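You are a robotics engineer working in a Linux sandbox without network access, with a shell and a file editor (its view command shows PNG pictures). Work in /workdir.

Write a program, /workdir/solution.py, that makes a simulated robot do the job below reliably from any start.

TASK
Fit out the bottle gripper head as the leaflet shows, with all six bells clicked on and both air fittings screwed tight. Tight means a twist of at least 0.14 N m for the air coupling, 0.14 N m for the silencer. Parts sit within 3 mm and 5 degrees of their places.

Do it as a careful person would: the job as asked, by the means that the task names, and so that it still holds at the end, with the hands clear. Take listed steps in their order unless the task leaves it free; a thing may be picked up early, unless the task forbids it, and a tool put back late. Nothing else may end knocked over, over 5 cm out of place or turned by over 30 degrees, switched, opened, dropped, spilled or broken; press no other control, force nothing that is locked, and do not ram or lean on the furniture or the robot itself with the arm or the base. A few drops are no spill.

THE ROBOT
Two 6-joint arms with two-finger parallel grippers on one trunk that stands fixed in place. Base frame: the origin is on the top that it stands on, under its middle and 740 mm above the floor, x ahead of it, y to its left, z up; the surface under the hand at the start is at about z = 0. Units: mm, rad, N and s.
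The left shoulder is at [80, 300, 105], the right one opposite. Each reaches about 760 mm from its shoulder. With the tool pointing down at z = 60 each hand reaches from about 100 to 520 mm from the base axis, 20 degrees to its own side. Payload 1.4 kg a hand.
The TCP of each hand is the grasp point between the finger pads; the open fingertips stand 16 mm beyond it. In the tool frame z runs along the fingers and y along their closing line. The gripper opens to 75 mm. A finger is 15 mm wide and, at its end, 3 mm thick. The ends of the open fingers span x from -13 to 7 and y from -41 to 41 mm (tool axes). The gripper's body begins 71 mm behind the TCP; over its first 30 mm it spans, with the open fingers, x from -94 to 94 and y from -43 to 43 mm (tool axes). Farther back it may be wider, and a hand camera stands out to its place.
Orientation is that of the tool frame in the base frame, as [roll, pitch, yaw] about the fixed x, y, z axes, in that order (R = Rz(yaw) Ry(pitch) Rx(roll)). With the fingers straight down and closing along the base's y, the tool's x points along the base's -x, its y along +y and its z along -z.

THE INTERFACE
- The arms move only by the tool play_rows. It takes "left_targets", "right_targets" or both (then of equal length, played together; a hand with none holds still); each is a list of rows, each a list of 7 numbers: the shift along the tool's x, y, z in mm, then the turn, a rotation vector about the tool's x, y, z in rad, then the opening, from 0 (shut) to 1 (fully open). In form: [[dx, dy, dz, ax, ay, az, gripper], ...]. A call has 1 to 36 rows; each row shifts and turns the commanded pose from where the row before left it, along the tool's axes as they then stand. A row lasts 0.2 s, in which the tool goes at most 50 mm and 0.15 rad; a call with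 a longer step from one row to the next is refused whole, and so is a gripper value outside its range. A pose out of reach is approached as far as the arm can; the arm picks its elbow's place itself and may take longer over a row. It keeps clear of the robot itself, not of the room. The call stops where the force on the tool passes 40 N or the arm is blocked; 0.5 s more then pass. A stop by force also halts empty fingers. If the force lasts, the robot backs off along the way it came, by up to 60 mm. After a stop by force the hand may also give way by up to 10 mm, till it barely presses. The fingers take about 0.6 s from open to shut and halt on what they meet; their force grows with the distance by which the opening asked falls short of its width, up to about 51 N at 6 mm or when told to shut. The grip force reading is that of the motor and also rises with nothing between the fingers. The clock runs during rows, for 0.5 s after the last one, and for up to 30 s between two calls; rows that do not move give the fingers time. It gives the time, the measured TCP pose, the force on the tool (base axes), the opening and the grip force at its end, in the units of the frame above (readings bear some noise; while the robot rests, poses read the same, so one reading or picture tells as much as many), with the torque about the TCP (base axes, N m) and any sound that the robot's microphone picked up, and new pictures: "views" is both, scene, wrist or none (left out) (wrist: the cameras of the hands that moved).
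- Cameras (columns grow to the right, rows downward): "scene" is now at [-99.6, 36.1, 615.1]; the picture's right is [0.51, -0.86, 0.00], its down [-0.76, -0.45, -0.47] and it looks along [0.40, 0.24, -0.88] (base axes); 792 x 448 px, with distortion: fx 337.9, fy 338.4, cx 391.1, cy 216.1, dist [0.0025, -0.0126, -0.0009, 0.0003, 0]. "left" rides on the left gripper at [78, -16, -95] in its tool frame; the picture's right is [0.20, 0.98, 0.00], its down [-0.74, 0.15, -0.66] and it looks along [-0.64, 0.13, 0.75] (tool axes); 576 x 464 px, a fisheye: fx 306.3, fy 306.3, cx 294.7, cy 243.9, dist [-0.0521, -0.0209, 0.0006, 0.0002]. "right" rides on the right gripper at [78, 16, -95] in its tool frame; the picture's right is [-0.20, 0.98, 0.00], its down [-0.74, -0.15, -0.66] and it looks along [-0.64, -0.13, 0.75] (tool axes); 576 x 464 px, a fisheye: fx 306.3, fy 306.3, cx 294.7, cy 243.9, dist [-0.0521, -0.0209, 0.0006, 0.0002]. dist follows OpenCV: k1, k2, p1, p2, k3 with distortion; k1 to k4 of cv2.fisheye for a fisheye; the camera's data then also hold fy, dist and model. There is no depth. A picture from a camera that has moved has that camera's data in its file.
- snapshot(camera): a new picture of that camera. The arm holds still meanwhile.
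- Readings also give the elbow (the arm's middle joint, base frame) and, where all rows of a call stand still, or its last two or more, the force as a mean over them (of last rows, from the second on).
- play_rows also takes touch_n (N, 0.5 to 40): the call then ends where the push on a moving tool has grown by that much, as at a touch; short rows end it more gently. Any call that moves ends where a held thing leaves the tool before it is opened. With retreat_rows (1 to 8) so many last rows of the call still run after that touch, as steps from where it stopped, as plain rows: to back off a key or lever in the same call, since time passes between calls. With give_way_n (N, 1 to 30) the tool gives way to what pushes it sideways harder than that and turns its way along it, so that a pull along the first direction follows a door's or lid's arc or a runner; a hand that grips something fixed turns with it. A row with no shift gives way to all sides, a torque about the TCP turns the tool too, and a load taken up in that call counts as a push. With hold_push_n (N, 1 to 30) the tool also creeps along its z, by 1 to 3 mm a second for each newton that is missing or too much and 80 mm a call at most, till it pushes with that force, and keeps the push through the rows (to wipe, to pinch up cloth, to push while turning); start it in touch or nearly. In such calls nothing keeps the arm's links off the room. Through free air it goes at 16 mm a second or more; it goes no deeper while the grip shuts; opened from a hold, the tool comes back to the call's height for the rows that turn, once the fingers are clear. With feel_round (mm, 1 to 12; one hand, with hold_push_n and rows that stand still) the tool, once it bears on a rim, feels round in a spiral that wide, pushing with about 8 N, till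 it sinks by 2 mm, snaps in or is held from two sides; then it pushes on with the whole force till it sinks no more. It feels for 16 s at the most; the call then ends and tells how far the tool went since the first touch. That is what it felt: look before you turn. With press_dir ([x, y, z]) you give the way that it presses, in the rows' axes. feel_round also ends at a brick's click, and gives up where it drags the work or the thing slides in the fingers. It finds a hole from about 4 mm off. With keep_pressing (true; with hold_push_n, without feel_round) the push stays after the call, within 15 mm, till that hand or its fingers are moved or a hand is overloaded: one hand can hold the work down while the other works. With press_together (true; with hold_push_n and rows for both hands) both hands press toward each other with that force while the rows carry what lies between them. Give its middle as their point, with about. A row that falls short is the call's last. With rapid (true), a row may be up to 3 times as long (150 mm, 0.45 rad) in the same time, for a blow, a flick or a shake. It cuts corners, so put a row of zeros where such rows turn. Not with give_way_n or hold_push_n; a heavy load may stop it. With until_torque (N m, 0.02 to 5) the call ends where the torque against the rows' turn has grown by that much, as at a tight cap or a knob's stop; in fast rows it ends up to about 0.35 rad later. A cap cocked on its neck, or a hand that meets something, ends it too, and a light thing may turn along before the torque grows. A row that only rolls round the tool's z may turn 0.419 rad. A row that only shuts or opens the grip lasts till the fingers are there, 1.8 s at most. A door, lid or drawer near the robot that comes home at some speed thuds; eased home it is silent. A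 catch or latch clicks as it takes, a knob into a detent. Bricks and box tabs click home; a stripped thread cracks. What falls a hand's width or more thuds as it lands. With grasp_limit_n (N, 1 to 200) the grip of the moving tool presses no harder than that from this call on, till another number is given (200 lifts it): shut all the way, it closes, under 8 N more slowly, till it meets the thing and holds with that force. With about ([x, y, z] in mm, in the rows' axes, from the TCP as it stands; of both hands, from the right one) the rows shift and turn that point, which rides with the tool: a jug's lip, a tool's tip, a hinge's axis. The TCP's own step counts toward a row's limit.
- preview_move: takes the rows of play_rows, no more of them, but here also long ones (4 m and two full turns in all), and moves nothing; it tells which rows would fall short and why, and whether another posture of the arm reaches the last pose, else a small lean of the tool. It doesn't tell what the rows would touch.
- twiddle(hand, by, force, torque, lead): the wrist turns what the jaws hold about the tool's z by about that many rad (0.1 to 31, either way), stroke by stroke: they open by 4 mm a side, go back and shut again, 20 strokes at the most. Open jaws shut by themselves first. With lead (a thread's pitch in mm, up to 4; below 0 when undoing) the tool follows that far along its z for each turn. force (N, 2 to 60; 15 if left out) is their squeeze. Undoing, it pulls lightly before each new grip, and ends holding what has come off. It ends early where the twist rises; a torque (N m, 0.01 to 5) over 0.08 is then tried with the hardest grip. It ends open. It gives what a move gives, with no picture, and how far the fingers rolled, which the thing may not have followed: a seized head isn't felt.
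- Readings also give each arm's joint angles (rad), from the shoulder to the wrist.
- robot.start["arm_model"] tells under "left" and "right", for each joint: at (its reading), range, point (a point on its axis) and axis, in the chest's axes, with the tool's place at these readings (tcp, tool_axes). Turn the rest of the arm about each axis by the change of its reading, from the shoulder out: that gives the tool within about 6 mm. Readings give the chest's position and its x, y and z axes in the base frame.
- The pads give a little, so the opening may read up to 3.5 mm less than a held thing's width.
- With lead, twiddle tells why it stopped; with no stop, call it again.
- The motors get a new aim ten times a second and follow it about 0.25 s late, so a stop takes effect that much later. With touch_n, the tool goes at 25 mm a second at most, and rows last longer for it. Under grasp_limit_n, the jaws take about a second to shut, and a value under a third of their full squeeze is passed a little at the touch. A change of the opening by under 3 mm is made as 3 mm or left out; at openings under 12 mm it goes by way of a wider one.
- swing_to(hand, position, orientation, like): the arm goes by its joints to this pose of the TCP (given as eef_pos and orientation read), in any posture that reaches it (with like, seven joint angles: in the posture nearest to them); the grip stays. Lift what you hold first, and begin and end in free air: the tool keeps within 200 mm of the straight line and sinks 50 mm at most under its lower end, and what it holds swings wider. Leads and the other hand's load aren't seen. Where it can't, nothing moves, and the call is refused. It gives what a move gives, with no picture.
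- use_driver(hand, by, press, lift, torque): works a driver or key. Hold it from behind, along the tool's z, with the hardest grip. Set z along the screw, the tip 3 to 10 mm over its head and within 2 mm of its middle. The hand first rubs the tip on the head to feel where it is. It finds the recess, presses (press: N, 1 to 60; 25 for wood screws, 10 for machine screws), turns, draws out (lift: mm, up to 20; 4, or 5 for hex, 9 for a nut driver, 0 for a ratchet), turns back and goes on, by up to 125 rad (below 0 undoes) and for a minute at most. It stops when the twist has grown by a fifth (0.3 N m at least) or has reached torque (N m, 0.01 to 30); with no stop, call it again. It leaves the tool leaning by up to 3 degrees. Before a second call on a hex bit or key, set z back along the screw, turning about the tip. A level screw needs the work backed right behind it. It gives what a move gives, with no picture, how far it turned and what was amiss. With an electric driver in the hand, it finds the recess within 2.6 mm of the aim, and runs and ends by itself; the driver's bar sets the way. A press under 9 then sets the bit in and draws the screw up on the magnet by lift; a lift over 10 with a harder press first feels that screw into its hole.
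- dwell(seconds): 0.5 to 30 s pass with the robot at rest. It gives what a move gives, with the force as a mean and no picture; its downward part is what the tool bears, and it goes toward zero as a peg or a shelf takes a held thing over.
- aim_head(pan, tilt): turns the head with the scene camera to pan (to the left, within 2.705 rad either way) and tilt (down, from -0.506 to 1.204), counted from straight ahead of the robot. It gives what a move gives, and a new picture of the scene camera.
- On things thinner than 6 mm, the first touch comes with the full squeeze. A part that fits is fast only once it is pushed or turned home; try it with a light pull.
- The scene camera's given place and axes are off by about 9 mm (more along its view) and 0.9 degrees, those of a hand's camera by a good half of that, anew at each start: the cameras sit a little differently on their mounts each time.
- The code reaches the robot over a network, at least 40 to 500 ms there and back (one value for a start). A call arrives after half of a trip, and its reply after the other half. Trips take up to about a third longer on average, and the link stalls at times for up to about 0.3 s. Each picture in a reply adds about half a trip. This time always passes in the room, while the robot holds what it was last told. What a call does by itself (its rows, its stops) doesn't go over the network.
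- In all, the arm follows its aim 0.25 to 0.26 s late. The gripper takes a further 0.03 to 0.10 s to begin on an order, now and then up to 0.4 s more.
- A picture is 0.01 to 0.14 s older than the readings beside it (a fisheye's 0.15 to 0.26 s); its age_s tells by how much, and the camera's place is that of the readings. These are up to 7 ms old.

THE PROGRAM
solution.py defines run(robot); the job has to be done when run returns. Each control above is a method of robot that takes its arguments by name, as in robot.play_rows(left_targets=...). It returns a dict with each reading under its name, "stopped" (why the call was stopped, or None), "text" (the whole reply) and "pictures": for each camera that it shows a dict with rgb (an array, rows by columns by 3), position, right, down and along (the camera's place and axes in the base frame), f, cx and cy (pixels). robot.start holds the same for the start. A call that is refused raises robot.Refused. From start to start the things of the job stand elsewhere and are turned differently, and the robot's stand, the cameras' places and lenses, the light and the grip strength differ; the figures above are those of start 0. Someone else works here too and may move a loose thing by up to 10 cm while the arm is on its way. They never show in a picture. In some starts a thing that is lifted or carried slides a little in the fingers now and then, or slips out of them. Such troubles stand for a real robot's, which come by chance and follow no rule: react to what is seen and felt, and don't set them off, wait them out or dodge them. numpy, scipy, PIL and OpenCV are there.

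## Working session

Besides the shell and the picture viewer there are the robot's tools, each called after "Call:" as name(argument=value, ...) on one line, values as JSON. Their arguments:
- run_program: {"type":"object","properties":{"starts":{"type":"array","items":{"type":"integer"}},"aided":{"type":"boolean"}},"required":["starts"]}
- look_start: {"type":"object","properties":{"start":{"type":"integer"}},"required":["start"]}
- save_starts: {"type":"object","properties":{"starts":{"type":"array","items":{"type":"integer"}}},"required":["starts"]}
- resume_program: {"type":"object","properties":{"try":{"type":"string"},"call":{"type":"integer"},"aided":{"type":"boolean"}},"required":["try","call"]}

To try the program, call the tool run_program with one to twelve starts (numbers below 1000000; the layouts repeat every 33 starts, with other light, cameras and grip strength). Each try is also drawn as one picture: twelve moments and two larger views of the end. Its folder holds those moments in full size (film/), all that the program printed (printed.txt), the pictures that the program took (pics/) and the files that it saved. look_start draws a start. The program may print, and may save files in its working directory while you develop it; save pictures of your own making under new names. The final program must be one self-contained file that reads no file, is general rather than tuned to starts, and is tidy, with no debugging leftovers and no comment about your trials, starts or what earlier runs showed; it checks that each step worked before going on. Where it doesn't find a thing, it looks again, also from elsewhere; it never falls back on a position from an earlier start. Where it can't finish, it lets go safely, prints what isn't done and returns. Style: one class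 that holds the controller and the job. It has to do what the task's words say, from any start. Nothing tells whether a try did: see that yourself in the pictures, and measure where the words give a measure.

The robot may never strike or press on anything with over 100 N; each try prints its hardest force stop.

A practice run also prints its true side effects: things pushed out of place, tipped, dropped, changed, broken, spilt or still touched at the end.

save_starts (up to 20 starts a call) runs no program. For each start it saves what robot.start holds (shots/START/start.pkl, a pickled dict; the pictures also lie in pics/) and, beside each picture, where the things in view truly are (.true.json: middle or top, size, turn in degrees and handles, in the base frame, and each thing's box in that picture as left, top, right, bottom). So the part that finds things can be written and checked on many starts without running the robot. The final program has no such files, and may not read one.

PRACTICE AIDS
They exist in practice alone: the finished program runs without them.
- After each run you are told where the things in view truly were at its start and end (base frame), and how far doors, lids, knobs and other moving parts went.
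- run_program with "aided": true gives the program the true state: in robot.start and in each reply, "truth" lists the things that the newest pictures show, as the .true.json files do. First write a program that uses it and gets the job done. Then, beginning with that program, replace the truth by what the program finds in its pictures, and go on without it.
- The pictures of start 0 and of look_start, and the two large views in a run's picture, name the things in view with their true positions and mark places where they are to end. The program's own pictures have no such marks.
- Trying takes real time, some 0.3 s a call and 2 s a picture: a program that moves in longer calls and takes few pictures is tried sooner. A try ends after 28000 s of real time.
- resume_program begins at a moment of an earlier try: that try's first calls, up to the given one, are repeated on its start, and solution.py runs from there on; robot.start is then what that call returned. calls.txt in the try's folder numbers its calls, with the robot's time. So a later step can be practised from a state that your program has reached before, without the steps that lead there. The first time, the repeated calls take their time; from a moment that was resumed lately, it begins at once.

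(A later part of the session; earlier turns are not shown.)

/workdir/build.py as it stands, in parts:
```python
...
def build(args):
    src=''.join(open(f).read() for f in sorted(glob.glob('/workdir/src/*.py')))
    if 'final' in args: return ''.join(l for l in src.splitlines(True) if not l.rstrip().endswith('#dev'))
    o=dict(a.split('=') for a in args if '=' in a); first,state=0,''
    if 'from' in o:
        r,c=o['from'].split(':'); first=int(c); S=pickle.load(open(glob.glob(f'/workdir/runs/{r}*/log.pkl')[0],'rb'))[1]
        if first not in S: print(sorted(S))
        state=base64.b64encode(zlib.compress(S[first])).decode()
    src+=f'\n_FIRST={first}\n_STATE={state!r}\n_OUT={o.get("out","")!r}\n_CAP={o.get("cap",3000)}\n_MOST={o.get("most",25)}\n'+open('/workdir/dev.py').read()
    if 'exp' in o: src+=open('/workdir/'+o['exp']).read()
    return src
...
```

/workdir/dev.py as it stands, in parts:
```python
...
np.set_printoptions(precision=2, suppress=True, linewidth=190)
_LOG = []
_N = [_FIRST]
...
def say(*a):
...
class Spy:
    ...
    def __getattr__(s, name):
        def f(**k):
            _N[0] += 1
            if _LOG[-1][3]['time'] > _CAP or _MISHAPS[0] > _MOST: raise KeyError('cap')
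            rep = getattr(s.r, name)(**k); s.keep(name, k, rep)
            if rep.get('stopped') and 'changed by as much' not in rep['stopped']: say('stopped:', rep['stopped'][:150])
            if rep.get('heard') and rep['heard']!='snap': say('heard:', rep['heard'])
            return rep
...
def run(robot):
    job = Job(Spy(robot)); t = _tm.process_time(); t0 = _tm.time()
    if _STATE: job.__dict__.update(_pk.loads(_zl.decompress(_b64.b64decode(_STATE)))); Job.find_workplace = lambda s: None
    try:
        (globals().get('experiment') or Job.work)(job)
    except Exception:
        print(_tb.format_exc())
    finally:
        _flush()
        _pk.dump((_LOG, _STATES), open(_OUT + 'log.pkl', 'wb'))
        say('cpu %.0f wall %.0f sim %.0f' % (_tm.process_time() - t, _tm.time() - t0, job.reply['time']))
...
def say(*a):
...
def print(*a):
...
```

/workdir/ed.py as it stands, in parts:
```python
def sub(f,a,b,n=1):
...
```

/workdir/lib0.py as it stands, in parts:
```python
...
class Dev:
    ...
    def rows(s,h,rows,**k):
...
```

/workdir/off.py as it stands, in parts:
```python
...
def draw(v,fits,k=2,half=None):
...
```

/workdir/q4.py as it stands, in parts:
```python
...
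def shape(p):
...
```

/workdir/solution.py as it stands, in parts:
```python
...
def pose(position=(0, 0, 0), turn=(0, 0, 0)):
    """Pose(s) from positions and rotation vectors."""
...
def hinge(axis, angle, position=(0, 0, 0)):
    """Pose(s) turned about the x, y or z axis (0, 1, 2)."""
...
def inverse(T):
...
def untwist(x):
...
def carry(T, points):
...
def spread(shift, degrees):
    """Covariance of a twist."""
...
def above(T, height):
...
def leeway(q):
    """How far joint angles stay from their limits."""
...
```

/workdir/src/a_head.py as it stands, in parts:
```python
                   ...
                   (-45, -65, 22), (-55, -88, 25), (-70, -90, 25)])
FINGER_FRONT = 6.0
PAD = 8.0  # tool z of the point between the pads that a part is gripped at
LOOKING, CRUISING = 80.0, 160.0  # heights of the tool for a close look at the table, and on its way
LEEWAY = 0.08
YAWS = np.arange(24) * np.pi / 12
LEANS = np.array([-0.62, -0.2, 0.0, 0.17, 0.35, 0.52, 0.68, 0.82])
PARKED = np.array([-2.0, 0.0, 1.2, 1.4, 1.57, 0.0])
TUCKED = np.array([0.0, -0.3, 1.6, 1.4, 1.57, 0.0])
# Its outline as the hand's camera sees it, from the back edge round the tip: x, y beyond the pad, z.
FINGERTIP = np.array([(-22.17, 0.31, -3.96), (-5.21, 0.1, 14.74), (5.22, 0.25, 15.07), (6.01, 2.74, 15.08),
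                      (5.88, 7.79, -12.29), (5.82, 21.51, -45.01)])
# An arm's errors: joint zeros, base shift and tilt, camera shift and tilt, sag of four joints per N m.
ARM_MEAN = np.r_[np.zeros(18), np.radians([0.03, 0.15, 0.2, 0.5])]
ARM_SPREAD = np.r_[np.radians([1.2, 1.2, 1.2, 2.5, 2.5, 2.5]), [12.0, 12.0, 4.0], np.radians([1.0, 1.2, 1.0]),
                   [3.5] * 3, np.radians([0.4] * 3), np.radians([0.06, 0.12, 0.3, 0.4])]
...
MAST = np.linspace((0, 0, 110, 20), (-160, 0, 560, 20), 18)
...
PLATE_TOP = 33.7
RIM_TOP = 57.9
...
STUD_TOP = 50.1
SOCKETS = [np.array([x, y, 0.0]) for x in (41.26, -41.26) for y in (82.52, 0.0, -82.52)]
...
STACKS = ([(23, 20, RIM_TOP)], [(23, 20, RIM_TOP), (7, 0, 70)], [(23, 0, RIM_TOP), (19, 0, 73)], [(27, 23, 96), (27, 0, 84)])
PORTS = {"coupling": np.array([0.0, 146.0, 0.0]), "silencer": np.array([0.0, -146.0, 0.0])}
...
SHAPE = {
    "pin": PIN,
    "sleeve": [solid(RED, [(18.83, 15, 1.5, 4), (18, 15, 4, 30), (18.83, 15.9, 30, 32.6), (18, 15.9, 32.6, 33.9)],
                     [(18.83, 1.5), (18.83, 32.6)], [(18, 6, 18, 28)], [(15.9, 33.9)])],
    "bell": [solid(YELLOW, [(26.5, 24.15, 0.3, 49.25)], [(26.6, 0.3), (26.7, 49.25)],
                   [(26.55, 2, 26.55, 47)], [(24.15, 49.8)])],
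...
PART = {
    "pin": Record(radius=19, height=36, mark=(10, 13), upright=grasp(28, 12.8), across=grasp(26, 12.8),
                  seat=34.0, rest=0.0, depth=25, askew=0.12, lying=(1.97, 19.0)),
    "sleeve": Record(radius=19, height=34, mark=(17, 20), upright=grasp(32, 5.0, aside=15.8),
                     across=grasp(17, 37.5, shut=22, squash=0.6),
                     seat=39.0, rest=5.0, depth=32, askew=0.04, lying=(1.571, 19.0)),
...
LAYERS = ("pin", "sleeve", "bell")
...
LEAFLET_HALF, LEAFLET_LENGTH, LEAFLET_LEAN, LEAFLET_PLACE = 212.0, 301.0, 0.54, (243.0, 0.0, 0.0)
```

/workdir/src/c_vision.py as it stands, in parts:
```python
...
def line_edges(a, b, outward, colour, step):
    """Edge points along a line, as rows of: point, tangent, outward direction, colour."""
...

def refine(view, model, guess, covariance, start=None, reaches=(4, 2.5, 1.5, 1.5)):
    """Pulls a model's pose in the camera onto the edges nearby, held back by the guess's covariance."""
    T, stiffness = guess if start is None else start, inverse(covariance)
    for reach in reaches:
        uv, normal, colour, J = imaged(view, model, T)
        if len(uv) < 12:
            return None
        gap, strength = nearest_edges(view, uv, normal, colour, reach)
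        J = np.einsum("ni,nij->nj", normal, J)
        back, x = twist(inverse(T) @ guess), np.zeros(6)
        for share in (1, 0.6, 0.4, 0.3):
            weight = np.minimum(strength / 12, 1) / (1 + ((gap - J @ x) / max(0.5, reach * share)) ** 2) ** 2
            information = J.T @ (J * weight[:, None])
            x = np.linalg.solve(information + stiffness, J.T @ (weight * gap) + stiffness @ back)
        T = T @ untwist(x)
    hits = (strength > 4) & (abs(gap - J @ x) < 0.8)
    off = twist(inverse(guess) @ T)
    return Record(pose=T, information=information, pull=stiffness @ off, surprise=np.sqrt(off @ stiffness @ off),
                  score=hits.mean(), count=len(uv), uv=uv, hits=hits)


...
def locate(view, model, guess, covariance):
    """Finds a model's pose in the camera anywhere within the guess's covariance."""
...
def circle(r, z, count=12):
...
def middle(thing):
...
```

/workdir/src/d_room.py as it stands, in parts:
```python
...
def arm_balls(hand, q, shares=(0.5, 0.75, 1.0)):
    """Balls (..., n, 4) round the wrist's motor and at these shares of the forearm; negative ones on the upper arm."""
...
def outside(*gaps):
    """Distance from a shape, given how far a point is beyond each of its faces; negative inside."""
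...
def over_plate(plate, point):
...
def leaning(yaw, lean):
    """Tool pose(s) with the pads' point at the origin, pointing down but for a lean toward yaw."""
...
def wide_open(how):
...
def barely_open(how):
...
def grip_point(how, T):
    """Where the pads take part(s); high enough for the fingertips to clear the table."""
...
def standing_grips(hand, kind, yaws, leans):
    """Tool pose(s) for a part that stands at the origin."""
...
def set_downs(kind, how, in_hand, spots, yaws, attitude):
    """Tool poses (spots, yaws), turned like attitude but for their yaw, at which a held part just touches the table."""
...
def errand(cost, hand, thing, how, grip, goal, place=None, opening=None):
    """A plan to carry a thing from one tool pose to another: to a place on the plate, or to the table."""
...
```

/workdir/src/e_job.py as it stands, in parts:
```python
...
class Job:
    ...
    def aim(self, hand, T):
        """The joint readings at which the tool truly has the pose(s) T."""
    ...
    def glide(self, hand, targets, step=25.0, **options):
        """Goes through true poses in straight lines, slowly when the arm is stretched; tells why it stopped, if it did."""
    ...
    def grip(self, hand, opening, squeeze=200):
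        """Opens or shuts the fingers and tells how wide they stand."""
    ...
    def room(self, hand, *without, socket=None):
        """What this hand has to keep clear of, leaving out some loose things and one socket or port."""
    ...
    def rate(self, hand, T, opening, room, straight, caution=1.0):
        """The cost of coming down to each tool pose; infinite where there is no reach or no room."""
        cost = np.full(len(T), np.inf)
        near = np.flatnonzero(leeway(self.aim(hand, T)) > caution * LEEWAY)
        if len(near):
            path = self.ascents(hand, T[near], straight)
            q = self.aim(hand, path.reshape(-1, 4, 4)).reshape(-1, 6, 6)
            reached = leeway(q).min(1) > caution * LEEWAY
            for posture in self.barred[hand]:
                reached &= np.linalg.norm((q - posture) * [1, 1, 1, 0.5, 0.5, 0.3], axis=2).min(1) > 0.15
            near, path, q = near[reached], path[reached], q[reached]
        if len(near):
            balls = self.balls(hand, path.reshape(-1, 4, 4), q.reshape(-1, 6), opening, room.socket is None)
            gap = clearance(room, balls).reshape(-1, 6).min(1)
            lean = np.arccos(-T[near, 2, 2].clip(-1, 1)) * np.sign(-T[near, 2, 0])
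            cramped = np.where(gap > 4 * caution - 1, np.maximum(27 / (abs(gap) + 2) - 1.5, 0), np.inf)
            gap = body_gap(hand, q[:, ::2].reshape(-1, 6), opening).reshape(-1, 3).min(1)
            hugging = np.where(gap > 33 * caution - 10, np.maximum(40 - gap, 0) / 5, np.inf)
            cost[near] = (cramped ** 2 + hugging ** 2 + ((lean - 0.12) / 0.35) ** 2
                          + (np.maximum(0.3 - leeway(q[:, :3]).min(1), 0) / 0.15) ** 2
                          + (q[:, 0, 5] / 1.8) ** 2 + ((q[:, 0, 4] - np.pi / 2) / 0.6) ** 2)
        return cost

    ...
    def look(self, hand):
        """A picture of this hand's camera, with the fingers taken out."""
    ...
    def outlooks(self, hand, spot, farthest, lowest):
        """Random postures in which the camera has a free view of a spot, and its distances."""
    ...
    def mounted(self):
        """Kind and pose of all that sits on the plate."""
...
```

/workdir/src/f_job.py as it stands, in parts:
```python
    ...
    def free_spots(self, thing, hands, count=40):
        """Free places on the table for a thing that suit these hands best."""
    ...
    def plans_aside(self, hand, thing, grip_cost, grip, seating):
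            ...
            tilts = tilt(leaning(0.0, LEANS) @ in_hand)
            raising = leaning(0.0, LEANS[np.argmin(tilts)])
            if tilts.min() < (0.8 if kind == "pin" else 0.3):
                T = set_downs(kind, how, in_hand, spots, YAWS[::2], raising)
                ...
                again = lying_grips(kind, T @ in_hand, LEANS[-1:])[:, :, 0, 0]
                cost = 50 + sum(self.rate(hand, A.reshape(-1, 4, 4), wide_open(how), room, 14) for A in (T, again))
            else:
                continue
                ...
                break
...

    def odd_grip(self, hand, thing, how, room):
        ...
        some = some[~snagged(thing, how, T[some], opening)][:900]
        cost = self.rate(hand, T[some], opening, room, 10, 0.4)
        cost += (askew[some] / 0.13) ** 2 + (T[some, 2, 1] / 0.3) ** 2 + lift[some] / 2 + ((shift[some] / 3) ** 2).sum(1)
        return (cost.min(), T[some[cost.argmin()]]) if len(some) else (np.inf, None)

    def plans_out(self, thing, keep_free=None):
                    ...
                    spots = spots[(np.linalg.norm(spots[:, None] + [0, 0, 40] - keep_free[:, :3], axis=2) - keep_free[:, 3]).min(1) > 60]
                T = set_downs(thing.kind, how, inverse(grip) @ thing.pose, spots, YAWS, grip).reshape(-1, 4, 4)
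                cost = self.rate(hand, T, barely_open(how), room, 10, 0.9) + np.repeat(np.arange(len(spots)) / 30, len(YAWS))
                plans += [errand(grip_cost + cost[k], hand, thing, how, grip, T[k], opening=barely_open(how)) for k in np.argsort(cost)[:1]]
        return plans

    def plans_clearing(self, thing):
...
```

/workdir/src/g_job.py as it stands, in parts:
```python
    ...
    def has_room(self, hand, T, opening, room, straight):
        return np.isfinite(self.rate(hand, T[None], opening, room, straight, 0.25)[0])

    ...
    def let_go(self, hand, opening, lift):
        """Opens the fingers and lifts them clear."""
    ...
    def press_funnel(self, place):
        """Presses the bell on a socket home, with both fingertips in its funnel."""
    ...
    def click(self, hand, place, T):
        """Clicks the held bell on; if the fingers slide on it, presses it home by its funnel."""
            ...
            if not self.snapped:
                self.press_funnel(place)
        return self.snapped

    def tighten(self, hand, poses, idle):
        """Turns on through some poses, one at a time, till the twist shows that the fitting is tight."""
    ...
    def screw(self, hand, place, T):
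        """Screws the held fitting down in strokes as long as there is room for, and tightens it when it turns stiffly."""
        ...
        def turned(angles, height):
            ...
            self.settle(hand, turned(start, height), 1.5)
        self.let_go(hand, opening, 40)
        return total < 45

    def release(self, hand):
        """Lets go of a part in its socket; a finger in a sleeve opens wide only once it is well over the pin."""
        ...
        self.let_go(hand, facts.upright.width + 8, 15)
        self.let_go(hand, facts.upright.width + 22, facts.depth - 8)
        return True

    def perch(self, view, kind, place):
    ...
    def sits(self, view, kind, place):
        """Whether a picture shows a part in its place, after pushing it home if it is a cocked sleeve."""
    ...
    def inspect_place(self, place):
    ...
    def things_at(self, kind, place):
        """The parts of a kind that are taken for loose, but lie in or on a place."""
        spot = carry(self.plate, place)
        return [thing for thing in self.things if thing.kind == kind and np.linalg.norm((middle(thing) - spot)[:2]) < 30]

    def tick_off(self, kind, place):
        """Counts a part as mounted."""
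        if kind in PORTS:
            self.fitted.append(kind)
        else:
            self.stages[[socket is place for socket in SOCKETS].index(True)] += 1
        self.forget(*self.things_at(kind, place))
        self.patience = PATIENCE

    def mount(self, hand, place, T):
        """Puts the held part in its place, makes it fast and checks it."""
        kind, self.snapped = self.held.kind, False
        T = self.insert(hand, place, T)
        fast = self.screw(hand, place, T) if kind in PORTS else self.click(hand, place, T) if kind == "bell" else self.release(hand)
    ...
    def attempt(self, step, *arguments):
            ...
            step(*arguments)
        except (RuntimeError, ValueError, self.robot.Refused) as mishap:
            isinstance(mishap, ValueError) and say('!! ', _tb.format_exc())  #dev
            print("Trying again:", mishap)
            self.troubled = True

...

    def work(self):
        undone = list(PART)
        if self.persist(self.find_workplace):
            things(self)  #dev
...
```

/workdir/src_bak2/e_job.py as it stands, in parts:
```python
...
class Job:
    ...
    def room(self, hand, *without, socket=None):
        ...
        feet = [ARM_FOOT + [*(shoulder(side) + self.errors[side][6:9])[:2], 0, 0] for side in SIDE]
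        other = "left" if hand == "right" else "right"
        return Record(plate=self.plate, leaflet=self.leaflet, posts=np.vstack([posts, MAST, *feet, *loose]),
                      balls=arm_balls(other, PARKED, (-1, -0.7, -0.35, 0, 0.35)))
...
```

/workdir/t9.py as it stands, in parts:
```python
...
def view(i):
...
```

View /workdir/runs/025_start68/film.png

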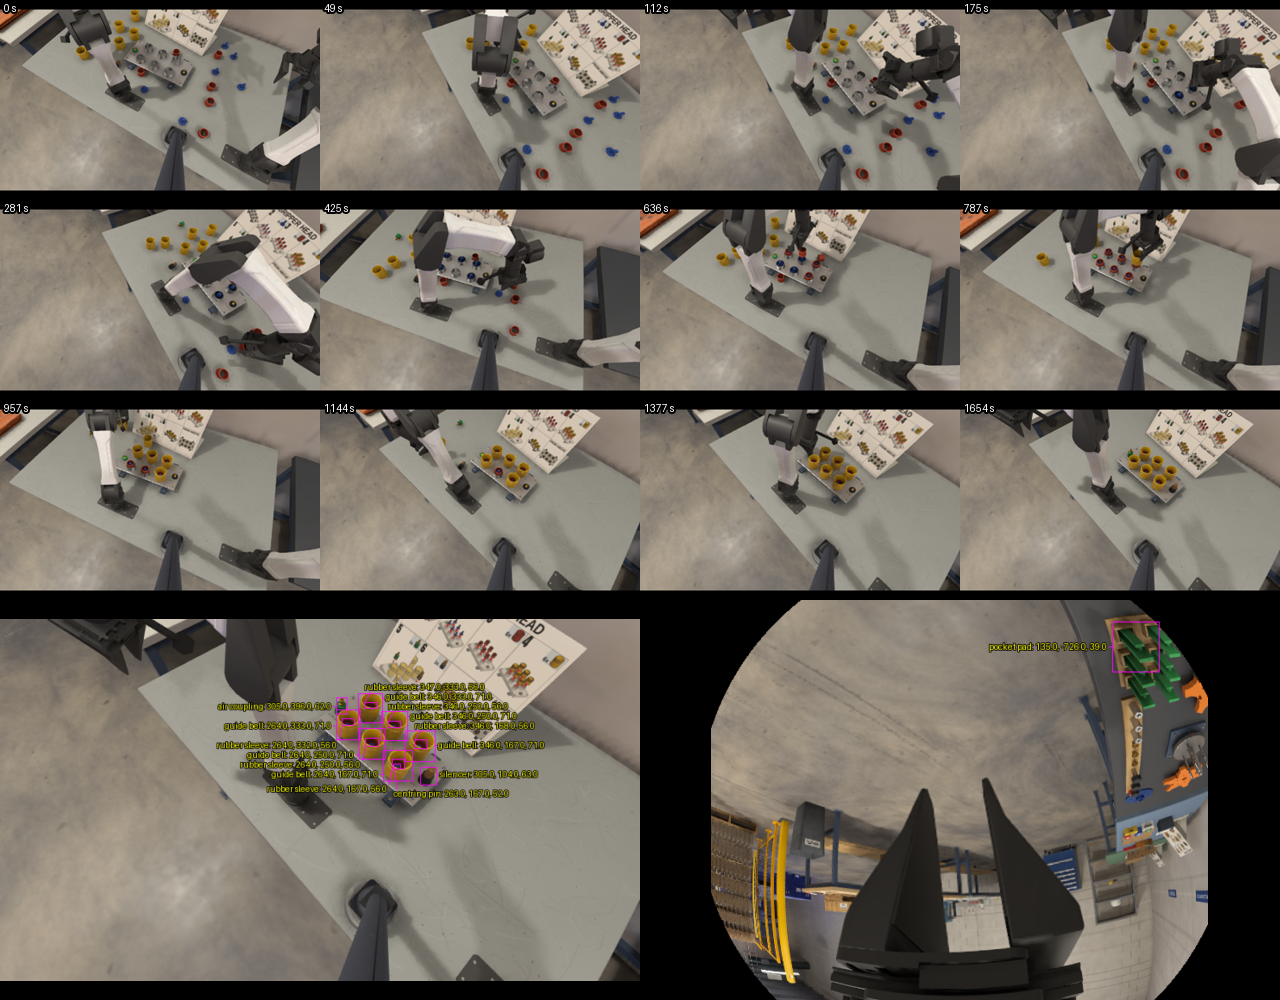

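```bash
cd /workdir && for f in src/*.py; do grep -nv '#dev$' $f | awk -v f=$f '{l=$0; sub(/^[0-9]+:/,"",l); if (length(l)>120) print f":"$0}'; done | sed 's#src/##'; python3 - <<'EOF'
import ast,re,collections
s=open('/workdir/solution.py').read(); t=ast.parse(s)
names=[n.name for n in ast.walk(t) if isinstance(n,ast.FunctionDef)]+[x.id for n in t.body if isinstance(n,ast.Assign) for tg in n.targets for x in ast.walk(tg) if isinstance(x,ast.Name)]
for n in names:
    if len(re.findall(r'\b'+n+r'\b',s))<2: print('unused',n)
for f in ast.walk(t):
    if isinstance(f,ast.FunctionDef):
        st={x.id for x in ast.walk(f) if isinstance(x,ast.Name) and isinstance(x.ctx,ast.Store)}|{a.arg for a in f.args.args}
        ld={x.id for x in ast.walk(f) if isinstance(x,ast.Name) and isinstance(x.ctx,ast.Load)}
        u=st-ld-{'_','self'}
        if u: print(f.name,u)
EOF
```

```text
a_head.py:56:STACKS = ([(23, 20, RIM_TOP)], [(23, 20, RIM_TOP), (7, 0, 70)], [(23, 0, RIM_TOP), (19, 0, 73)], [(27, 23, 96), (27, 0, 84)])
c_vision.py:120:                rows.append(np.column_stack([place + r * out + [0, 0, z], np.cross([0, 0, 1], out), out, 0 * a + colour]))
c_vision.py:127:                rows.append(line_edges(place + r0 * out + [0, 0, z0], place + r1 * out + [0, 0, z1], out, body.colour, step))
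c_vision.py:226:    index = np.clip(uv[..., 1] + 0.5, 0, rows - 1).astype(int) * columns + np.clip(uv[..., 0] + 0.5, 0, columns - 1).astype(int)
c_vision.py:247:    tries = random.normal(size=(int(np.clip(np.prod(1 + sizes / 1.2) * 30, 200, 16000)), 6)) * np.where(sizes > 1.5, 1.3, 0.3)
c_vision.py:258:    fits = [refine(view, model, guess, covariance, guess @ untwist(basis @ x)) for x in leaders[:3 if sizes[0] > 4 else 1]]
c_vision.py:295:    return carry(hinge(1, LEAFLET_LEAN), [(0, y * LEAFLET_HALF, z * LEAFLET_LENGTH) for y, z in ((1, 1), (-1, 1), (-1, 0), (1, 0))])
c_vision.py:301:    return locate(view, lambda eye: edges, inverse(view.pose) @ plate @ pose(LEAFLET_PLACE), spread([25, 45, 1.5], [0.3, 1, 5]))
c_vision.py:314:    return [np.vstack([circle(r - inset, z0), circle(r - inset, z1)]) for body in SHAPE[kind] for r, _, z0, z1 in body.tubes]
c_vision.py:447:    guesses = [above(turn @ pose((0, 0, -PART[kind].mark[0])), height) for turn in turns for height in (28, 52, 76, 100)]
d_room.py:15:        balls += [(x, s * (width / 2 + r), z, r) for x in np.linspace(back + r, FINGER_FRONT - r, count) for s in (1, -1)]
d_room.py:43:        return np.array([(x, y, r, 0, z) for body in SHAPE[kind] for r, _, _, top in body.tubes for x, y, z in [carry(T, (0, 0, top))]])
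d_room.py:60:            least = np.minimum(least, outside(np.maximum(off - radius, bore - off) if bore else off - radius, p[..., 2] - top))
d_room.py:70:    return feet, np.vstack([MAST, arm_balls("left" if hand == "right" else "right", PARKED, (-1, -0.7, -0.35, 0, 0.35))])
d_room.py:136:    count = int(20 * max(np.linalg.norm(steps[:, :3], axis=1).max() / step, np.linalg.norm(steps[:, 3:], axis=1).max() / 0.135)) + 1
d_room.py:169:    for lift, gap in (0, how.width / 2 + 2.5 + how.aside / 4), (7, opening / 2 - 1), (15, opening / 2 - 1), (25, opening / 2 - 1):
d_room.py:172:        caught |= ((z < 16.5) & (x > back - 1) & (x < FINGER_FRONT + 1) & (abs(y) > gap) & (abs(y) < opening / 2 + thickness + 1)).any(1)
d_room.py:207:    return Record(cost=cost, hand=hand, thing=thing, how=how, grip=grip, goal=goal, place=place, opening=opening or wide_open(how))
e_job.py:28:        return pose(self.reply[hand + "_eef_pos"], Rotation.from_euler("xyz", self.reply[hand + "_orientation"]).as_rotvec())
e_job.py:59:        """Goes through true poses in straight lines, slowly when the arm is stretched; tells why it stopped, if it did."""
e_job.py:136:        on_plate = [(*place[:2], *post) for place, stage in zip(SOCKETS, self.stages) if place is not socket for post in STACKS[stage]]
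e_job.py:137:        on_plate += [(*place[:2], 16, 0, 88 if kind in self.fitted else STUD_TOP) for kind, place in PORTS.items() if place is not socket]
e_job.py:159:        path[:, :, 2, 3] += np.column_stack([0 * z, 0 * z + straight / 2, 0 * z + straight, look, (look + top) / 2, top])
e_job.py:258:        self.errors[hand], self.doubt[hand] = ARM_MEAN + x * ARM_SPREAD, inverse(normal) * np.outer(ARM_SPREAD, ARM_SPREAD)
e_job.py:263:        q = self.random.uniform((bearing - 1.2, -0.9, 0.5, 0.3, 0.9, -1.9), (bearing + 1.2, 1.2, 2.7, 1.38, 2.25, 1.9), (90000, 6))
e_job.py:267:        usable = np.flatnonzero((abs(x) < 0.35 * z) & (abs(y + 0.38 * z) < 0.25 * z) & (z < farthest) & (leeway(q) > 0.15)
e_job.py:276:        found = [self.outlooks(hand, spot, 420, CRUISING - 5) for spot in carry(self.plate, [(0, y, 100) for y in (-80, 0, 80)])]
e_job.py:449:        needed = sum(stage <= LAYERS.index(kind) for stage in self.stages) if kind in LAYERS else kind not in self.fitted
f_job.py:32:        cost = np.where(ruled_out, np.inf, self.rate(hand, T.reshape(-1, 4, 4), opening, room, 14).reshape(T.shape[:-2]))
f_job.py:36:        """For each lean, the cost and tool pose of the best grip on a thing; a finger fits into a bore only leaning outward."""
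f_job.py:39:            T = pose(grip_point(how, thing.pose) - [0, 0, how.height]) @ standing_grips(hand, thing.kind, YAWS, LEANS[:, None])
f_job.py:51:        cost = self.rate(hand, T.reshape(-1, 4, 4), facts.upright.width + 10, self.room(hand, socket=place), facts.depth + 13)
f_job.py:75:        things = [thing for thing in things if over_plate(self.plate, middle(thing)) and middle(thing)[2] > PLATE_TOP] or things
f_job.py:100:        """Ways to set a thing down where it can be seated from; it is stood up if need be, or first laid ready for that."""
f_job.py:121:                cost = self.rate(hand, T.reshape(-1, 4, 4), wide_open(how), room, 14).reshape(T.shape[:2]) + onward[:, None]
f_job.py:128:            plans.append(errand(grip_cost[k] + cost.min(), hand, thing, how, grip[k], T.reshape(-1, 4, 4)[cost.argmin()]))
f_job.py:134:        """The cost and tool pose of the best of many random grips: from any side, a little askew or off-centre, barely open."""
f_job.py:138:            askew, lift, shift = 0.6 * draw(-1, 1, count) ** 3, draw(0, 3, count), draw((-3, 0, -3), (6, 0, 0), (count, 3))
f_job.py:152:        cost += (askew[some] / 0.13) ** 2 + (T[some, 2, 1] / 0.3) ** 2 + lift[some] / 2 + ((shift[some] / 3) ** 2).sum(1)
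f_job.py:165:                    spots = spots[(np.linalg.norm(spots[:, None] + [0, 0, 40] - keep_free[:, :3], axis=2) - keep_free[:, 3]).min(1) > 60]
f_job.py:167:                cost = self.rate(hand, T, barely_open(how), room, 10, 0.9) + np.repeat(np.arange(len(spots)) / 30, len(YAWS))
f_job.py:168:                plans += [errand(grip_cost + cost[k], hand, thing, how, grip, T[k], opening=barely_open(how)) for k in np.argsort(cost)[:1]]
g_job.py:80:        T = set_downs(kind, self.held.how, self.held.pose, self.free_spots(self.held, [hand]), YAWS[::2], leaning(0.0, lean)).reshape(-1, 4, 4)
g_job.py:86:        """The tool's pose for the held part seated: upright and turned as now, or as near to that as there is room for."""
g_job.py:166:        ways = [(cost + 20 * (hand != self.working), hand, T) for hand in SIDE for cost, T in zip(*self.fits(hand, "bell", place))]
g_job.py:203:        """Screws the held fitting down in strokes as long as there is room for, and tightens it when it turns stiffly."""
g_job.py:228:                stiff = self.glide(hand, turned(stroke[stroke < start], max(3.5 - 0.3 * total, -0.5)), until_torque=0.15)
g_job.py:266:        """Pushes a cocked sleeve home by the top of its rim, with the tips of the shut fingers; False if out of reach."""
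g_job.py:301:        return [thing for thing in self.things if thing.kind == kind and np.linalg.norm((middle(thing) - spot)[:2]) < 30]
g_job.py:316:        fast = self.screw(hand, place, T) if kind in PORTS else self.click(hand, place, T) if kind == "bell" else self.release(hand)
g_job.py:317:        if not (fast and (self.sits(self.look(self.working), kind, place) or self.sits(self.inspect_place(place), kind, place))):
unused __init__
```

```bash
cd /workdir && cp -r src src_bak10 && cat > /tmp/e.py <<'EOF'
from ed import *
A,C,D,E,F,G='a_head.py','c_vision.py','d_room.py','e_job.py','f_job.py','g_job.py'
sub(A,'''STACKS = ([(23, 20, RIM_TOP)], [(23, 20, RIM_TOP), (7, 0, 70)], [(23, 0, RIM_TOP), (19, 0, 73)], [(27, 23, 96), (27, 0, 84)])''',
'''STACKS = ([(23, 20, RIM_TOP)], [(23, 20, RIM_TOP), (7, 0, 70)],
          [(23, 0, RIM_TOP), (19, 0, 73)], [(27, 23, 96), (27, 0, 84)])''')
sub(A,'''PARKED = np.array([-2.0, 0.0, 1.2, 1.4, 1.57, 0.0])
TUCKED = np.array([0.0, -0.3, 1.6, 1.4, 1.57, 0.0])
# Its outline as the hand's camera sees it, from the back edge round the tip: x, y beyond the pad, z.
FINGERTIP = np.array([(-22.17, 0.31, -3.96), (-5.21, 0.1, 14.74), (5.22, 0.25, 15.07), (6.01, 2.74, 15.08),
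                      (5.88, 7.79, -12.29), (5.82, 21.51, -45.01)])
''','''PARKED = np.array([-2.0, 0.0, 1.2, 1.4, 1.57, 0.0])
TUCKED = np.array([0.0, -0.3, 1.6, 1.4, 1.57, 0.0])
''')
sub(A,'''FINGER_FRONT = 6.0
''','''# Its outline as the hand's camera sees it, from the back edge round the tip: x, y beyond the pad, z.
FINGERTIP = np.array([(-22.17, 0.31, -3.96), (-5.21, 0.1, 14.74), (5.22, 0.25, 15.07), (6.01, 2.74, 15.08),
                      (5.88, 7.79, -12.29), (5.82, 21.51, -45.01)])
FINGER_FRONT = 6.0
''')
sub(A,'LEEWAY = 0.08\n','LEEWAY = 0.08  # kept between the joints and their limits\n')
sub(A,'''LEANS = np.array([-0.62, -0.2, 0.0, 0.17, 0.35, 0.52, 0.68, 0.82])''','''LEANS = np.array([-0.62, -0.2, 0.0, 0.17, 0.35, 0.52, 0.68, 0.82])  # of the tool, from straight down''')
sub(C,'''                rows.append(np.column_stack([place + r * out + [0, 0, z], np.cross([0, 0, 1], out), out, 0 * a + colour]))''',
'''                ring = place + r * out + [0, 0, z]
                rows.append(np.column_stack([ring, np.cross([0, 0, 1], out), out, 0 * a + colour]))''')
sub(C,'''                rows.append(line_edges(place + r0 * out + [0, 0, z0], place + r1 * out + [0, 0, z1], out, body.colour, step))''',
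'''                foot, top = place + r0 * out + [0, 0, z0], place + r1 * out + [0, 0, z1]
                rows.append(line_edges(foot, top, out, body.colour, step))''')
sub(C,'''    index = np.clip(uv[..., 1] + 0.5, 0, rows - 1).astype(int) * columns + np.clip(uv[..., 0] + 0.5, 0, columns - 1).astype(int)
''','''    index = np.clip(uv[..., 1] + 0.5, 0, rows - 1).astype(int) * columns
    index += np.clip(uv[..., 0] + 0.5, 0, columns - 1).astype(int)
''')
sub(C,'''    tries = random.normal(size=(int(np.clip(np.prod(1 + sizes / 1.2) * 30, 200, 16000)), 6)) * np.where(sizes > 1.5, 1.3, 0.3)
''','''    count = int(np.clip(np.prod(1 + sizes / 1.2) * 30, 200, 16000))
    tries = random.normal(size=(count, 6)) * np.where(sizes > 1.5, 1.3, 0.3)
''')
sub(C,'''    fits = [refine(view, model, guess, covariance, guess @ untwist(basis @ x)) for x in leaders[:3 if sizes[0] > 4 else 1]]
''','''    leaders = leaders[:3 if sizes[0] > 4 else 1]
    fits = [refine(view, model, guess, covariance, guess @ untwist(basis @ x)) for x in leaders]
''')
sub(C,'''def refine(view, model, guess, covariance, start=None, reaches=(4, 2.5, 1.5, 1.5)):
    """Pulls a model's pose in the camera onto the edges nearby, held back by the guess's covariance."""
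    T, stiffness = guess if start is None else start, inverse(covariance)
    for reach in reaches:''','''def refine(view, model, guess, covariance, T):
    """Pulls a model's pose T in the camera onto the edges nearby, held back by the guess's covariance."""
    stiffness = inverse(covariance)
    for reach in 4, 2.5, 1.5, 1.5:''')
sub(C,'''    return carry(hinge(1, LEAFLET_LEAN), [(0, y * LEAFLET_HALF, z * LEAFLET_LENGTH) for y, z in ((1, 1), (-1, 1), (-1, 0), (1, 0))])''',
'''    corners = [(0, y * LEAFLET_HALF, z * LEAFLET_LENGTH) for y, z in ((1, 1), (-1, 1), (-1, 0), (1, 0))]
    return carry(hinge(1, LEAFLET_LEAN), corners)''')
sub(C,'''    return locate(view, lambda eye: edges, inverse(view.pose) @ plate @ pose(LEAFLET_PLACE), spread([25, 45, 1.5], [0.3, 1, 5]))''',
'''    guess = inverse(view.pose) @ plate @ pose(LEAFLET_PLACE)
    return locate(view, lambda eye: edges, guess, spread([25, 45, 1.5], [0.3, 1, 5]))''')
sub(C,'''    return [np.vstack([circle(r - inset, z0), circle(r - inset, z1)]) for body in SHAPE[kind] for r, _, z0, z1 in body.tubes]''',
'''    return [np.vstack([circle(r - inset, z0), circle(r - inset, z1)])
            for body in SHAPE[kind] for r, _, z0, z1 in body.tubes]''')
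sub(C,'''    guesses = [above(turn @ pose((0, 0, -PART[kind].mark[0])), height) for turn in turns for height in (28, 52, 76, 100)]''',
'''    centred = pose((0, 0, -PART[kind].mark[0]))
    guesses = [above(turn @ centred, height) for turn in turns for height in (28, 52, 76, 100)]''')
sub(D,'''        balls += [(x, s * (width / 2 + r), z, r) for x in np.linspace(back + r, FINGER_FRONT - r, count) for s in (1, -1)]''',
'''        xs = np.linspace(back + r, FINGER_FRONT - r, count)
        balls += [(x, s * (width / 2 + r), z, r) for x in xs for s in (1, -1)]''')
sub(D,'''        return np.array([(x, y, r, 0, z) for body in SHAPE[kind] for r, _, _, top in body.tubes for x, y, z in [carry(T, (0, 0, top))]])''',
'''        tops = [(r, carry(T, (0, 0, top))) for body in SHAPE[kind] for r, _, _, top in body.tubes]
        return np.array([(x, y, r, 0, z) for r, (x, y, z) in tops])''')
sub(D,'''            least = np.minimum(least, outside(np.maximum(off - radius, bore - off) if bore else off - radius, p[..., 2] - top))''',
'''            aside = np.maximum(off - radius, bore - off) if bore else off - radius
            least = np.minimum(least, outside(aside, p[..., 2] - top))''')
sub(D,'''    return feet, np.vstack([MAST, arm_balls("left" if hand == "right" else "right", PARKED, (-1, -0.7, -0.35, 0, 0.35))])''',
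'''    other = "left" if hand == "right" else "right"
    return feet, np.vstack([MAST, arm_balls(other, PARKED, (-1, -0.7, -0.35, 0, 0.35))])''')
sub(D,'''    count = int(20 * max(np.linalg.norm(steps[:, :3], axis=1).max() / step, np.linalg.norm(steps[:, 3:], axis=1).max() / 0.135)) + 1
''','''    shift, turn = np.linalg.norm(steps.reshape(-1, 2, 3), axis=2).max(0)
    count = int(20 * max(shift / step, turn / 0.135)) + 1
''')
sub(D,'''    for lift, gap in (0, how.width / 2 + 2.5 + how.aside / 4), (7, opening / 2 - 1), (15, opening / 2 - 1), (25, opening / 2 - 1):
''','''    for lift in 0, 7, 15, 25:
        gap = opening / 2 - 1 if lift else how.width / 2 + 2.5 + how.aside / 4
''')
sub(D,'''        caught |= ((z < 16.5) & (x > back - 1) & (x < FINGER_FRONT + 1) & (abs(y) > gap) & (abs(y) < opening / 2 + thickness + 1)).any(1)''',
'''        in_line = (z < 16.5) & (x > back - 1) & (x < FINGER_FRONT + 1)
        caught |= (in_line & (abs(y) > gap) & (abs(y) < opening / 2 + thickness + 1)).any(1)''')
sub(D,'''    return Record(cost=cost, hand=hand, thing=thing, how=how, grip=grip, goal=goal, place=place, opening=opening or wide_open(how))''',
'''    return Record(cost=cost, hand=hand, thing=thing, how=how, grip=grip, goal=goal, place=place,
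                  opening=opening or wide_open(how))''')
sub(E,'''        return pose(self.reply[hand + "_eef_pos"], Rotation.from_euler("xyz", self.reply[hand + "_orientation"]).as_rotvec())''',
'''        turn = Rotation.from_euler("xyz", self.reply[hand + "_orientation"])
        return pose(self.reply[hand + "_eef_pos"], turn.as_rotvec())''')
sub(E,'''"""Goes through true poses in straight lines, slowly when the arm is stretched; tells why it stopped, if it did."""''',
'''"""Goes straight through true poses, slowly when the arm is stretched; tells why it stopped, if it did."""''')
sub(E,'''        on_plate = [(*place[:2], *post) for place, stage in zip(SOCKETS, self.stages) if place is not socket for post in STACKS[stage]]
        on_plate += [(*place[:2], 16, 0, 88 if kind in self.fitted else STUD_TOP) for kind, place in PORTS.items() if place is not socket]
''','''        stacks = [(place, STACKS[stage]) for place, stage in zip(SOCKETS, self.stages)]
        stacks += [(place, [(16, 0, 88 if kind in self.fitted else STUD_TOP)]) for kind, place in PORTS.items()]
        on_plate = [(*place[:2], *post) for place, stack in stacks if place is not socket for post in stack]
''')
sub(E,'''        path[:, :, 2, 3] += np.column_stack([0 * z, 0 * z + straight / 2, 0 * z + straight, look, (look + top) / 2, top])''',
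'''        path[:, :, 2, 3] += np.column_stack(np.broadcast_arrays(0, straight / 2, straight, look, (look + top) / 2, top))''')
sub(E,'''        self.errors[hand], self.doubt[hand] = ARM_MEAN + x * ARM_SPREAD, inverse(normal) * np.outer(ARM_SPREAD, ARM_SPREAD)''',
'''        self.errors[hand] = ARM_MEAN + x * ARM_SPREAD
        self.doubt[hand] = inverse(normal) * np.outer(ARM_SPREAD, ARM_SPREAD)''')
sub(E,'''        q = self.random.uniform((bearing - 1.2, -0.9, 0.5, 0.3, 0.9, -1.9), (bearing + 1.2, 1.2, 2.7, 1.38, 2.25, 1.9), (90000, 6))''',
'''        low, high = (bearing - 1.2, -0.9, 0.5, 0.3, 0.9, -1.9), (bearing + 1.2, 1.2, 2.7, 1.38, 2.25, 1.9)
        q = self.random.uniform(low, high, (90000, 6))''')
sub(E,'''        usable = np.flatnonzero((abs(x) < 0.35 * z) & (abs(y + 0.38 * z) < 0.25 * z) & (z < farthest) & (leeway(q) > 0.15)
                                & (T[:, 2, 3] > lowest) & (T[:, 2, 2] < -0.72))''',
'''        in_sight = (abs(x) < 0.35 * z) & (abs(y + 0.38 * z) < 0.25 * z) & (z < farthest)
        usable = np.flatnonzero(in_sight & (leeway(q) > 0.15) & (T[:, 2, 3] > lowest) & (T[:, 2, 2] < -0.72))''')
sub(E,'''        found = [self.outlooks(hand, spot, 420, CRUISING - 5) for spot in carry(self.plate, [(0, y, 100) for y in (-80, 0, 80)])]''',
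'''        found = [self.outlooks(hand, carry(self.plate, (0, y, 100)), 420, CRUISING - 5) for y in (-80, 0, 80)]''')
sub(E,'''        needed = sum(stage <= LAYERS.index(kind) for stage in self.stages) if kind in LAYERS else kind not in self.fitted
        return needed - sum(''','''        needed = (len(SOCKETS) if kind in LAYERS else 1) - sum(other == kind for other, _ in self.mounted())
        return needed - sum(''')
sub(F,'''        cost = np.where(ruled_out, np.inf, self.rate(hand, T.reshape(-1, 4, 4), opening, room, 14).reshape(T.shape[:-2]))''',
'''        cost = np.where(ruled_out, np.inf, self.rate(hand, T, opening, room, 14))''')
sub(E,'''        cost = np.full(len(T), np.inf)
        near = np.flatnonzero(leeway(self.aim(hand, T)) > caution * LEEWAY)''','''        shape, T = T.shape[:-2], T.reshape(-1, 4, 4)
        cost = np.full(len(T), np.inf)
        near = np.flatnonzero(leeway(self.aim(hand, T)) > caution * LEEWAY)''')
sub(E,'''((q[:, 0, 4] - np.pi / 2) / 0.6) ** 2)
        return cost''','''((q[:, 0, 4] - np.pi / 2) / 0.6) ** 2)
        return cost.reshape(shape)''')
sub(F,'''"""For each lean, the cost and tool pose of the best grip on a thing; a finger fits into a bore only leaning outward."""''',
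'''"""For each lean, the cost and tool pose of the best grip; a finger fits into a bore only leaning outward."""''')
sub(F,'''            T = pose(grip_point(how, thing.pose) - [0, 0, how.height]) @ standing_grips(hand, thing.kind, YAWS, LEANS[:, None])''',
'''            foot = grip_point(how, thing.pose) - [0, 0, how.height]
            T = pose(foot) @ standing_grips(hand, thing.kind, YAWS, LEANS[:, None])''')
sub(F,'''        cost = self.rate(hand, T.reshape(-1, 4, 4), facts.upright.width + 10, self.room(hand, socket=place), facts.depth + 13)
        cost = cost.reshape(T.shape[:2])
''','''        cost = self.rate(hand, T, facts.upright.width + 10, self.room(hand, socket=place), facts.depth + 13)
''')
sub(F,'''        things = [thing for thing in things if over_plate(self.plate, middle(thing)) and middle(thing)[2] > PLATE_TOP] or things
''','''        strays = [thing for thing in things if over_plate(self.plate, middle(thing)) and middle(thing)[2] > PLATE_TOP]
        things = strays or things
''')
sub(F,'''"""Ways to set a thing down where it can be seated from; it is stood up if need be, or first laid ready for that."""''',
'''"""Ways to set a thing down where it can be seated from: standing, or else laid ready to be stood up."""''')
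sub(F,'''                cost = self.rate(hand, T.reshape(-1, 4, 4), wide_open(how), room, 14).reshape(T.shape[:2]) + onward[:, None]''',
'''                cost = self.rate(hand, T, wide_open(how), room, 14) + onward[:, None]''')
sub(F,'''sum(self.rate(hand, A.reshape(-1, 4, 4), wide_open(how), room, 14) for A in (T, again))''','''sum(self.rate(hand, A, wide_open(how), room, 14) for A in (T, again))''')
sub(F,'''            plans.append(errand(grip_cost[k] + cost.min(), hand, thing, how, grip[k], T.reshape(-1, 4, 4)[cost.argmin()]))''',
'''            goal = T.reshape(-1, 4, 4)[cost.argmin()]
            plans.append(errand(grip_cost[k] + cost.min(), hand, thing, how, grip[k], goal))''')
sub(F,'''"""The cost and tool pose of the best of many random grips: from any side, a little askew or off-centre, barely open."""''',
'''"""The cost and tool pose of the best of many random grips: from any side, a little askew or off-centre."""''')
sub(F,'''            askew, lift, shift = 0.6 * draw(-1, 1, count) ** 3, draw(0, 3, count), draw((-3, 0, -3), (6, 0, 0), (count, 3))''',
'''            askew, lift = 0.6 * draw(-1, 1, count) ** 3, draw(0, 3, count)
            shift = draw((-3, 0, -3), (6, 0, 0), (count, 3))''')
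sub(F,'''        cost = self.rate(hand, T[some], opening, room, 10, 0.4)
        cost += (askew[some] / 0.13) ** 2 + (T[some, 2, 1] / 0.3) ** 2 + lift[some] / 2 + ((shift[some] / 3) ** 2).sum(1)''',
'''        oddness = (askew / 0.13) ** 2 + (T[:, 2, 1] / 0.3) ** 2 + lift / 2 + ((shift / 3) ** 2).sum(1)
        cost = self.rate(hand, T[some], opening, room, 10, 0.4) + oddness[some]''')
sub(F,'''                    spots = spots[(np.linalg.norm(spots[:, None] + [0, 0, 40] - keep_free[:, :3], axis=2) - keep_free[:, 3]).min(1) > 60]''',
'''                    apart = np.linalg.norm(spots[:, None] + [0, 0, 40] - keep_free[:, :3], axis=2) - keep_free[:, 3]
                    spots = spots[apart.min(1) > 60]''')
sub(F,'''                T = set_downs(thing.kind, how, inverse(grip) @ thing.pose, spots, YAWS, grip).reshape(-1, 4, 4)
                cost = self.rate(hand, T, barely_open(how), room, 10, 0.9) + np.repeat(np.arange(len(spots)) / 30, len(YAWS))
                plans += [errand(grip_cost + cost[k], hand, thing, how, grip, T[k], opening=barely_open(how)) for k in np.argsort(cost)[:1]]''',
'''                T = set_downs(thing.kind, how, inverse(grip) @ thing.pose, spots, YAWS, grip)
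                cost = self.rate(hand, T, barely_open(how), room, 10, 0.9) + np.arange(len(spots))[:, None] / 30
                if len(spots):
                    goal = T.reshape(-1, 4, 4)[cost.argmin()]
                    plans.append(errand(grip_cost + cost.min(), hand, thing, how, grip, goal, opening=barely_open(how)))''')
sub(G,'''        return np.isfinite(self.rate(hand, T[None], opening, room, straight, 0.25)[0])''','''        return np.isfinite(self.rate(hand, T, opening, room, straight, 0.25))''')
sub(G,'''        T = set_downs(kind, self.held.how, self.held.pose, self.free_spots(self.held, [hand]), YAWS[::2], leaning(0.0, lean)).reshape(-1, 4, 4)''',
'''        spots = self.free_spots(self.held, [hand])
        T = set_downs(kind, self.held.how, self.held.pose, spots, YAWS[::2], leaning(0.0, lean)).reshape(-1, 4, 4)''')
sub(G,'''"""The tool's pose for the held part seated: upright and turned as now, or as near to that as there is room for."""''',
'''"""The tool's pose for the held part seated: upright and turned as now, or as nearly as there is room for."""''')
sub(G,'''        ways = [(cost + 20 * (hand != self.working), hand, T) for hand in SIDE for cost, T in zip(*self.fits(hand, "bell", place))]''',
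'''        ways = [(cost + 20 * (hand != self.working), hand, T)
                for hand in SIDE for cost, T in zip(*self.fits(hand, "bell", place))]''')
sub(G,'''"""Screws the held fitting down in strokes as long as there is room for, and tightens it when it turns stiffly."""''',
'''"""Screws the held fitting down in the longest strokes there is room for; tightens it once it turns stiffly."""''')
sub(G,'''                stiff = self.glide(hand, turned(stroke[stroke < start], max(3.5 - 0.3 * total, -0.5)), until_torque=0.15)''',
'''                height = max(3.5 - 0.3 * total, -0.5)
                stiff = self.glide(hand, turned(stroke[stroke < start], height), until_torque=0.15)''')
sub(G,'''"""Pushes a cocked sleeve home by the top of its rim, with the tips of the shut fingers; False if out of reach."""''',
'''"""Pushes a cocked sleeve home by the top of its rim, with the shut fingertips; False if out of reach."""''')
sub(G,'''        spot = carry(self.plate, place)
        return [thing for thing in self.things if thing.kind == kind and np.linalg.norm((middle(thing) - spot)[:2]) < 30]''',
'''        xy = carry(self.plate, place)[:2]
        return [thing for thing in self.things if thing.kind == kind and np.linalg.norm(middle(thing)[:2] - xy) < 30]''')
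sub(G,'''        fast = self.screw(hand, place, T) if kind in PORTS else self.click(hand, place, T) if kind == "bell" else self.release(hand)
        if not (fast and (self.sits(self.look(self.working), kind, place) or self.sits(self.inspect_place(place), kind, place))):
            if not (fast and kind in PORTS):
                raise RuntimeError(f"a {kind} does not sit fast in its place")
            print(f"Not done for sure: the {kind} is tight, but is not seen to sit right.")
''','''        if kind in PORTS:
            self.screw(hand, place, T)
        elif kind == "bell":
            self.click(hand, place, T)
        else:
            self.release(hand)
        if not (self.sits(self.look(self.working), kind, place) or self.sits(self.inspect_place(place), kind, place)):
            if kind not in PORTS:
                raise RuntimeError(f"a {kind} does not sit in its place")
            print(f"Not done for sure: the {kind} is tight, but is not seen to sit right.")
''')
sub(G,'''                self.press_funnel(place)
        return self.snapped
''','''                self.press_funnel(place)
        if not self.snapped:
            raise RuntimeError("a bell does not click on")
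''')
sub(G,'''        self.let_go(hand, opening, 40)
        return total < 45
''','''        self.let_go(hand, opening, 40)
        if total >= 45:
            raise RuntimeError("a fitting does not get tight")
''')
sub(G,'''        self.let_go(hand, facts.upright.width + 22, facts.depth - 8)
        return True
''','''        self.let_go(hand, facts.upright.width + 22, facts.depth - 8)
''')
sub(G,'''        except (RuntimeError, ValueError, self.robot.Refused) as mishap:
            isinstance(mishap, ValueError) and say('!! ', _tb.format_exc())  #dev
''','''        except Exception as mishap:
            isinstance(mishap, RuntimeError) or say('!! ', _tb.format_exc())  #dev
''')
sub(G,'''    def work(self):
''','''    def work(self):
        """Does the leaflet's steps in their order, parks the arms and tells how far it got."""
''')
EOF
PYTHONPATH=. python3 /tmp/e.py && sed -i "s/raise KeyError('cap')/raise _Cap('cap')/; s/    except Exception:\$/    except BaseException:/; s/^_LOG = \[\]/class _Cap(BaseException): pass\n_LOG = []/" dev.py && sed -i "s/if 'final' in args: return ''.join(l for l in src.splitlines(True) if not l.rstrip().endswith('#dev'))/if 'final' in args: return ''.join(l for l in src.splitlines(True) if not l.rstrip().endswith('#dev')).replace(', uv=uv, hits=hits','')/" build.py && python3 build.py final && awk 'length>120' solution.py; grep -n "refine(" src/*.py *.py | grep -v "^[a-z][0-9]*\.py" | cut -c1-120; grep -n "say\|rep(\|checkpoint\|things(self\|uv=uv" solution.py; cat /tmp/k4.py | head -50
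```

```text
src/c_vision.py:193:def refine(view, model, guess, covariance, T):
src/c_vision.py:263:    fits = [refine(view, model, guess, covariance, guess @ untwist(basis @ x)) for x in leaders]
solution.py:474:def refine(view, model, guess, covariance, T):
solution.py:544:    fits = [refine(view, model, guess, covariance, guess @ untwist(basis @ x)) for x in leaders]
import os; os.chdir('/workdir'); import sys; sys.path.insert(0,'/workdir')
exec(open('p1.py').read().split("if __name__")[0])
for r in sys.argv[1:]:
    L,S=load(r); job=job_at(L,S,min(S)); job.working=None; print(r,*virtual(job),flush=True)
```

```bash
cd /workdir && python3 build.py cap=2400 most=12 && time python3 /tmp/k4.py $(head -c 2000 /tmp/lay.txt | tr ' ' '\n' | grep . | sed -n '1p;8p;19p') 2>&1 | cut -c1-300
```

```text
023_start33 25 12 1.2 pir[630, -46]>[250, 21] l46 c11; slr[311, -226]>[200, -28] l9 c3; sil[468, 248]>[221, 644]ly l0 c59
023_start40 27 18 2.8 pir[676, -229]>[387, -485] l46 c9; pir[723, -168]>[405, -432] l51 c13; slr[622, -427]>[352, -449] l38 c5; slr[782, -428]>[423, -450] l63 c53; sil[330, 282]>[243, -2]ly l29 c63
023_start52 27 17 5.1 pil[303, 76]>[289, 568] l2 c12; sll[633, 1]>[264, 618] l46 c10; slr[152, 267]>[214, -6] l46 c20; bel[492, 767]>[239, 593] l46 c9; col[394, 433]>[251, -28]ly l0 c59
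real	0m47.071s
user	0m46.185s
sys	0m0.764s
```

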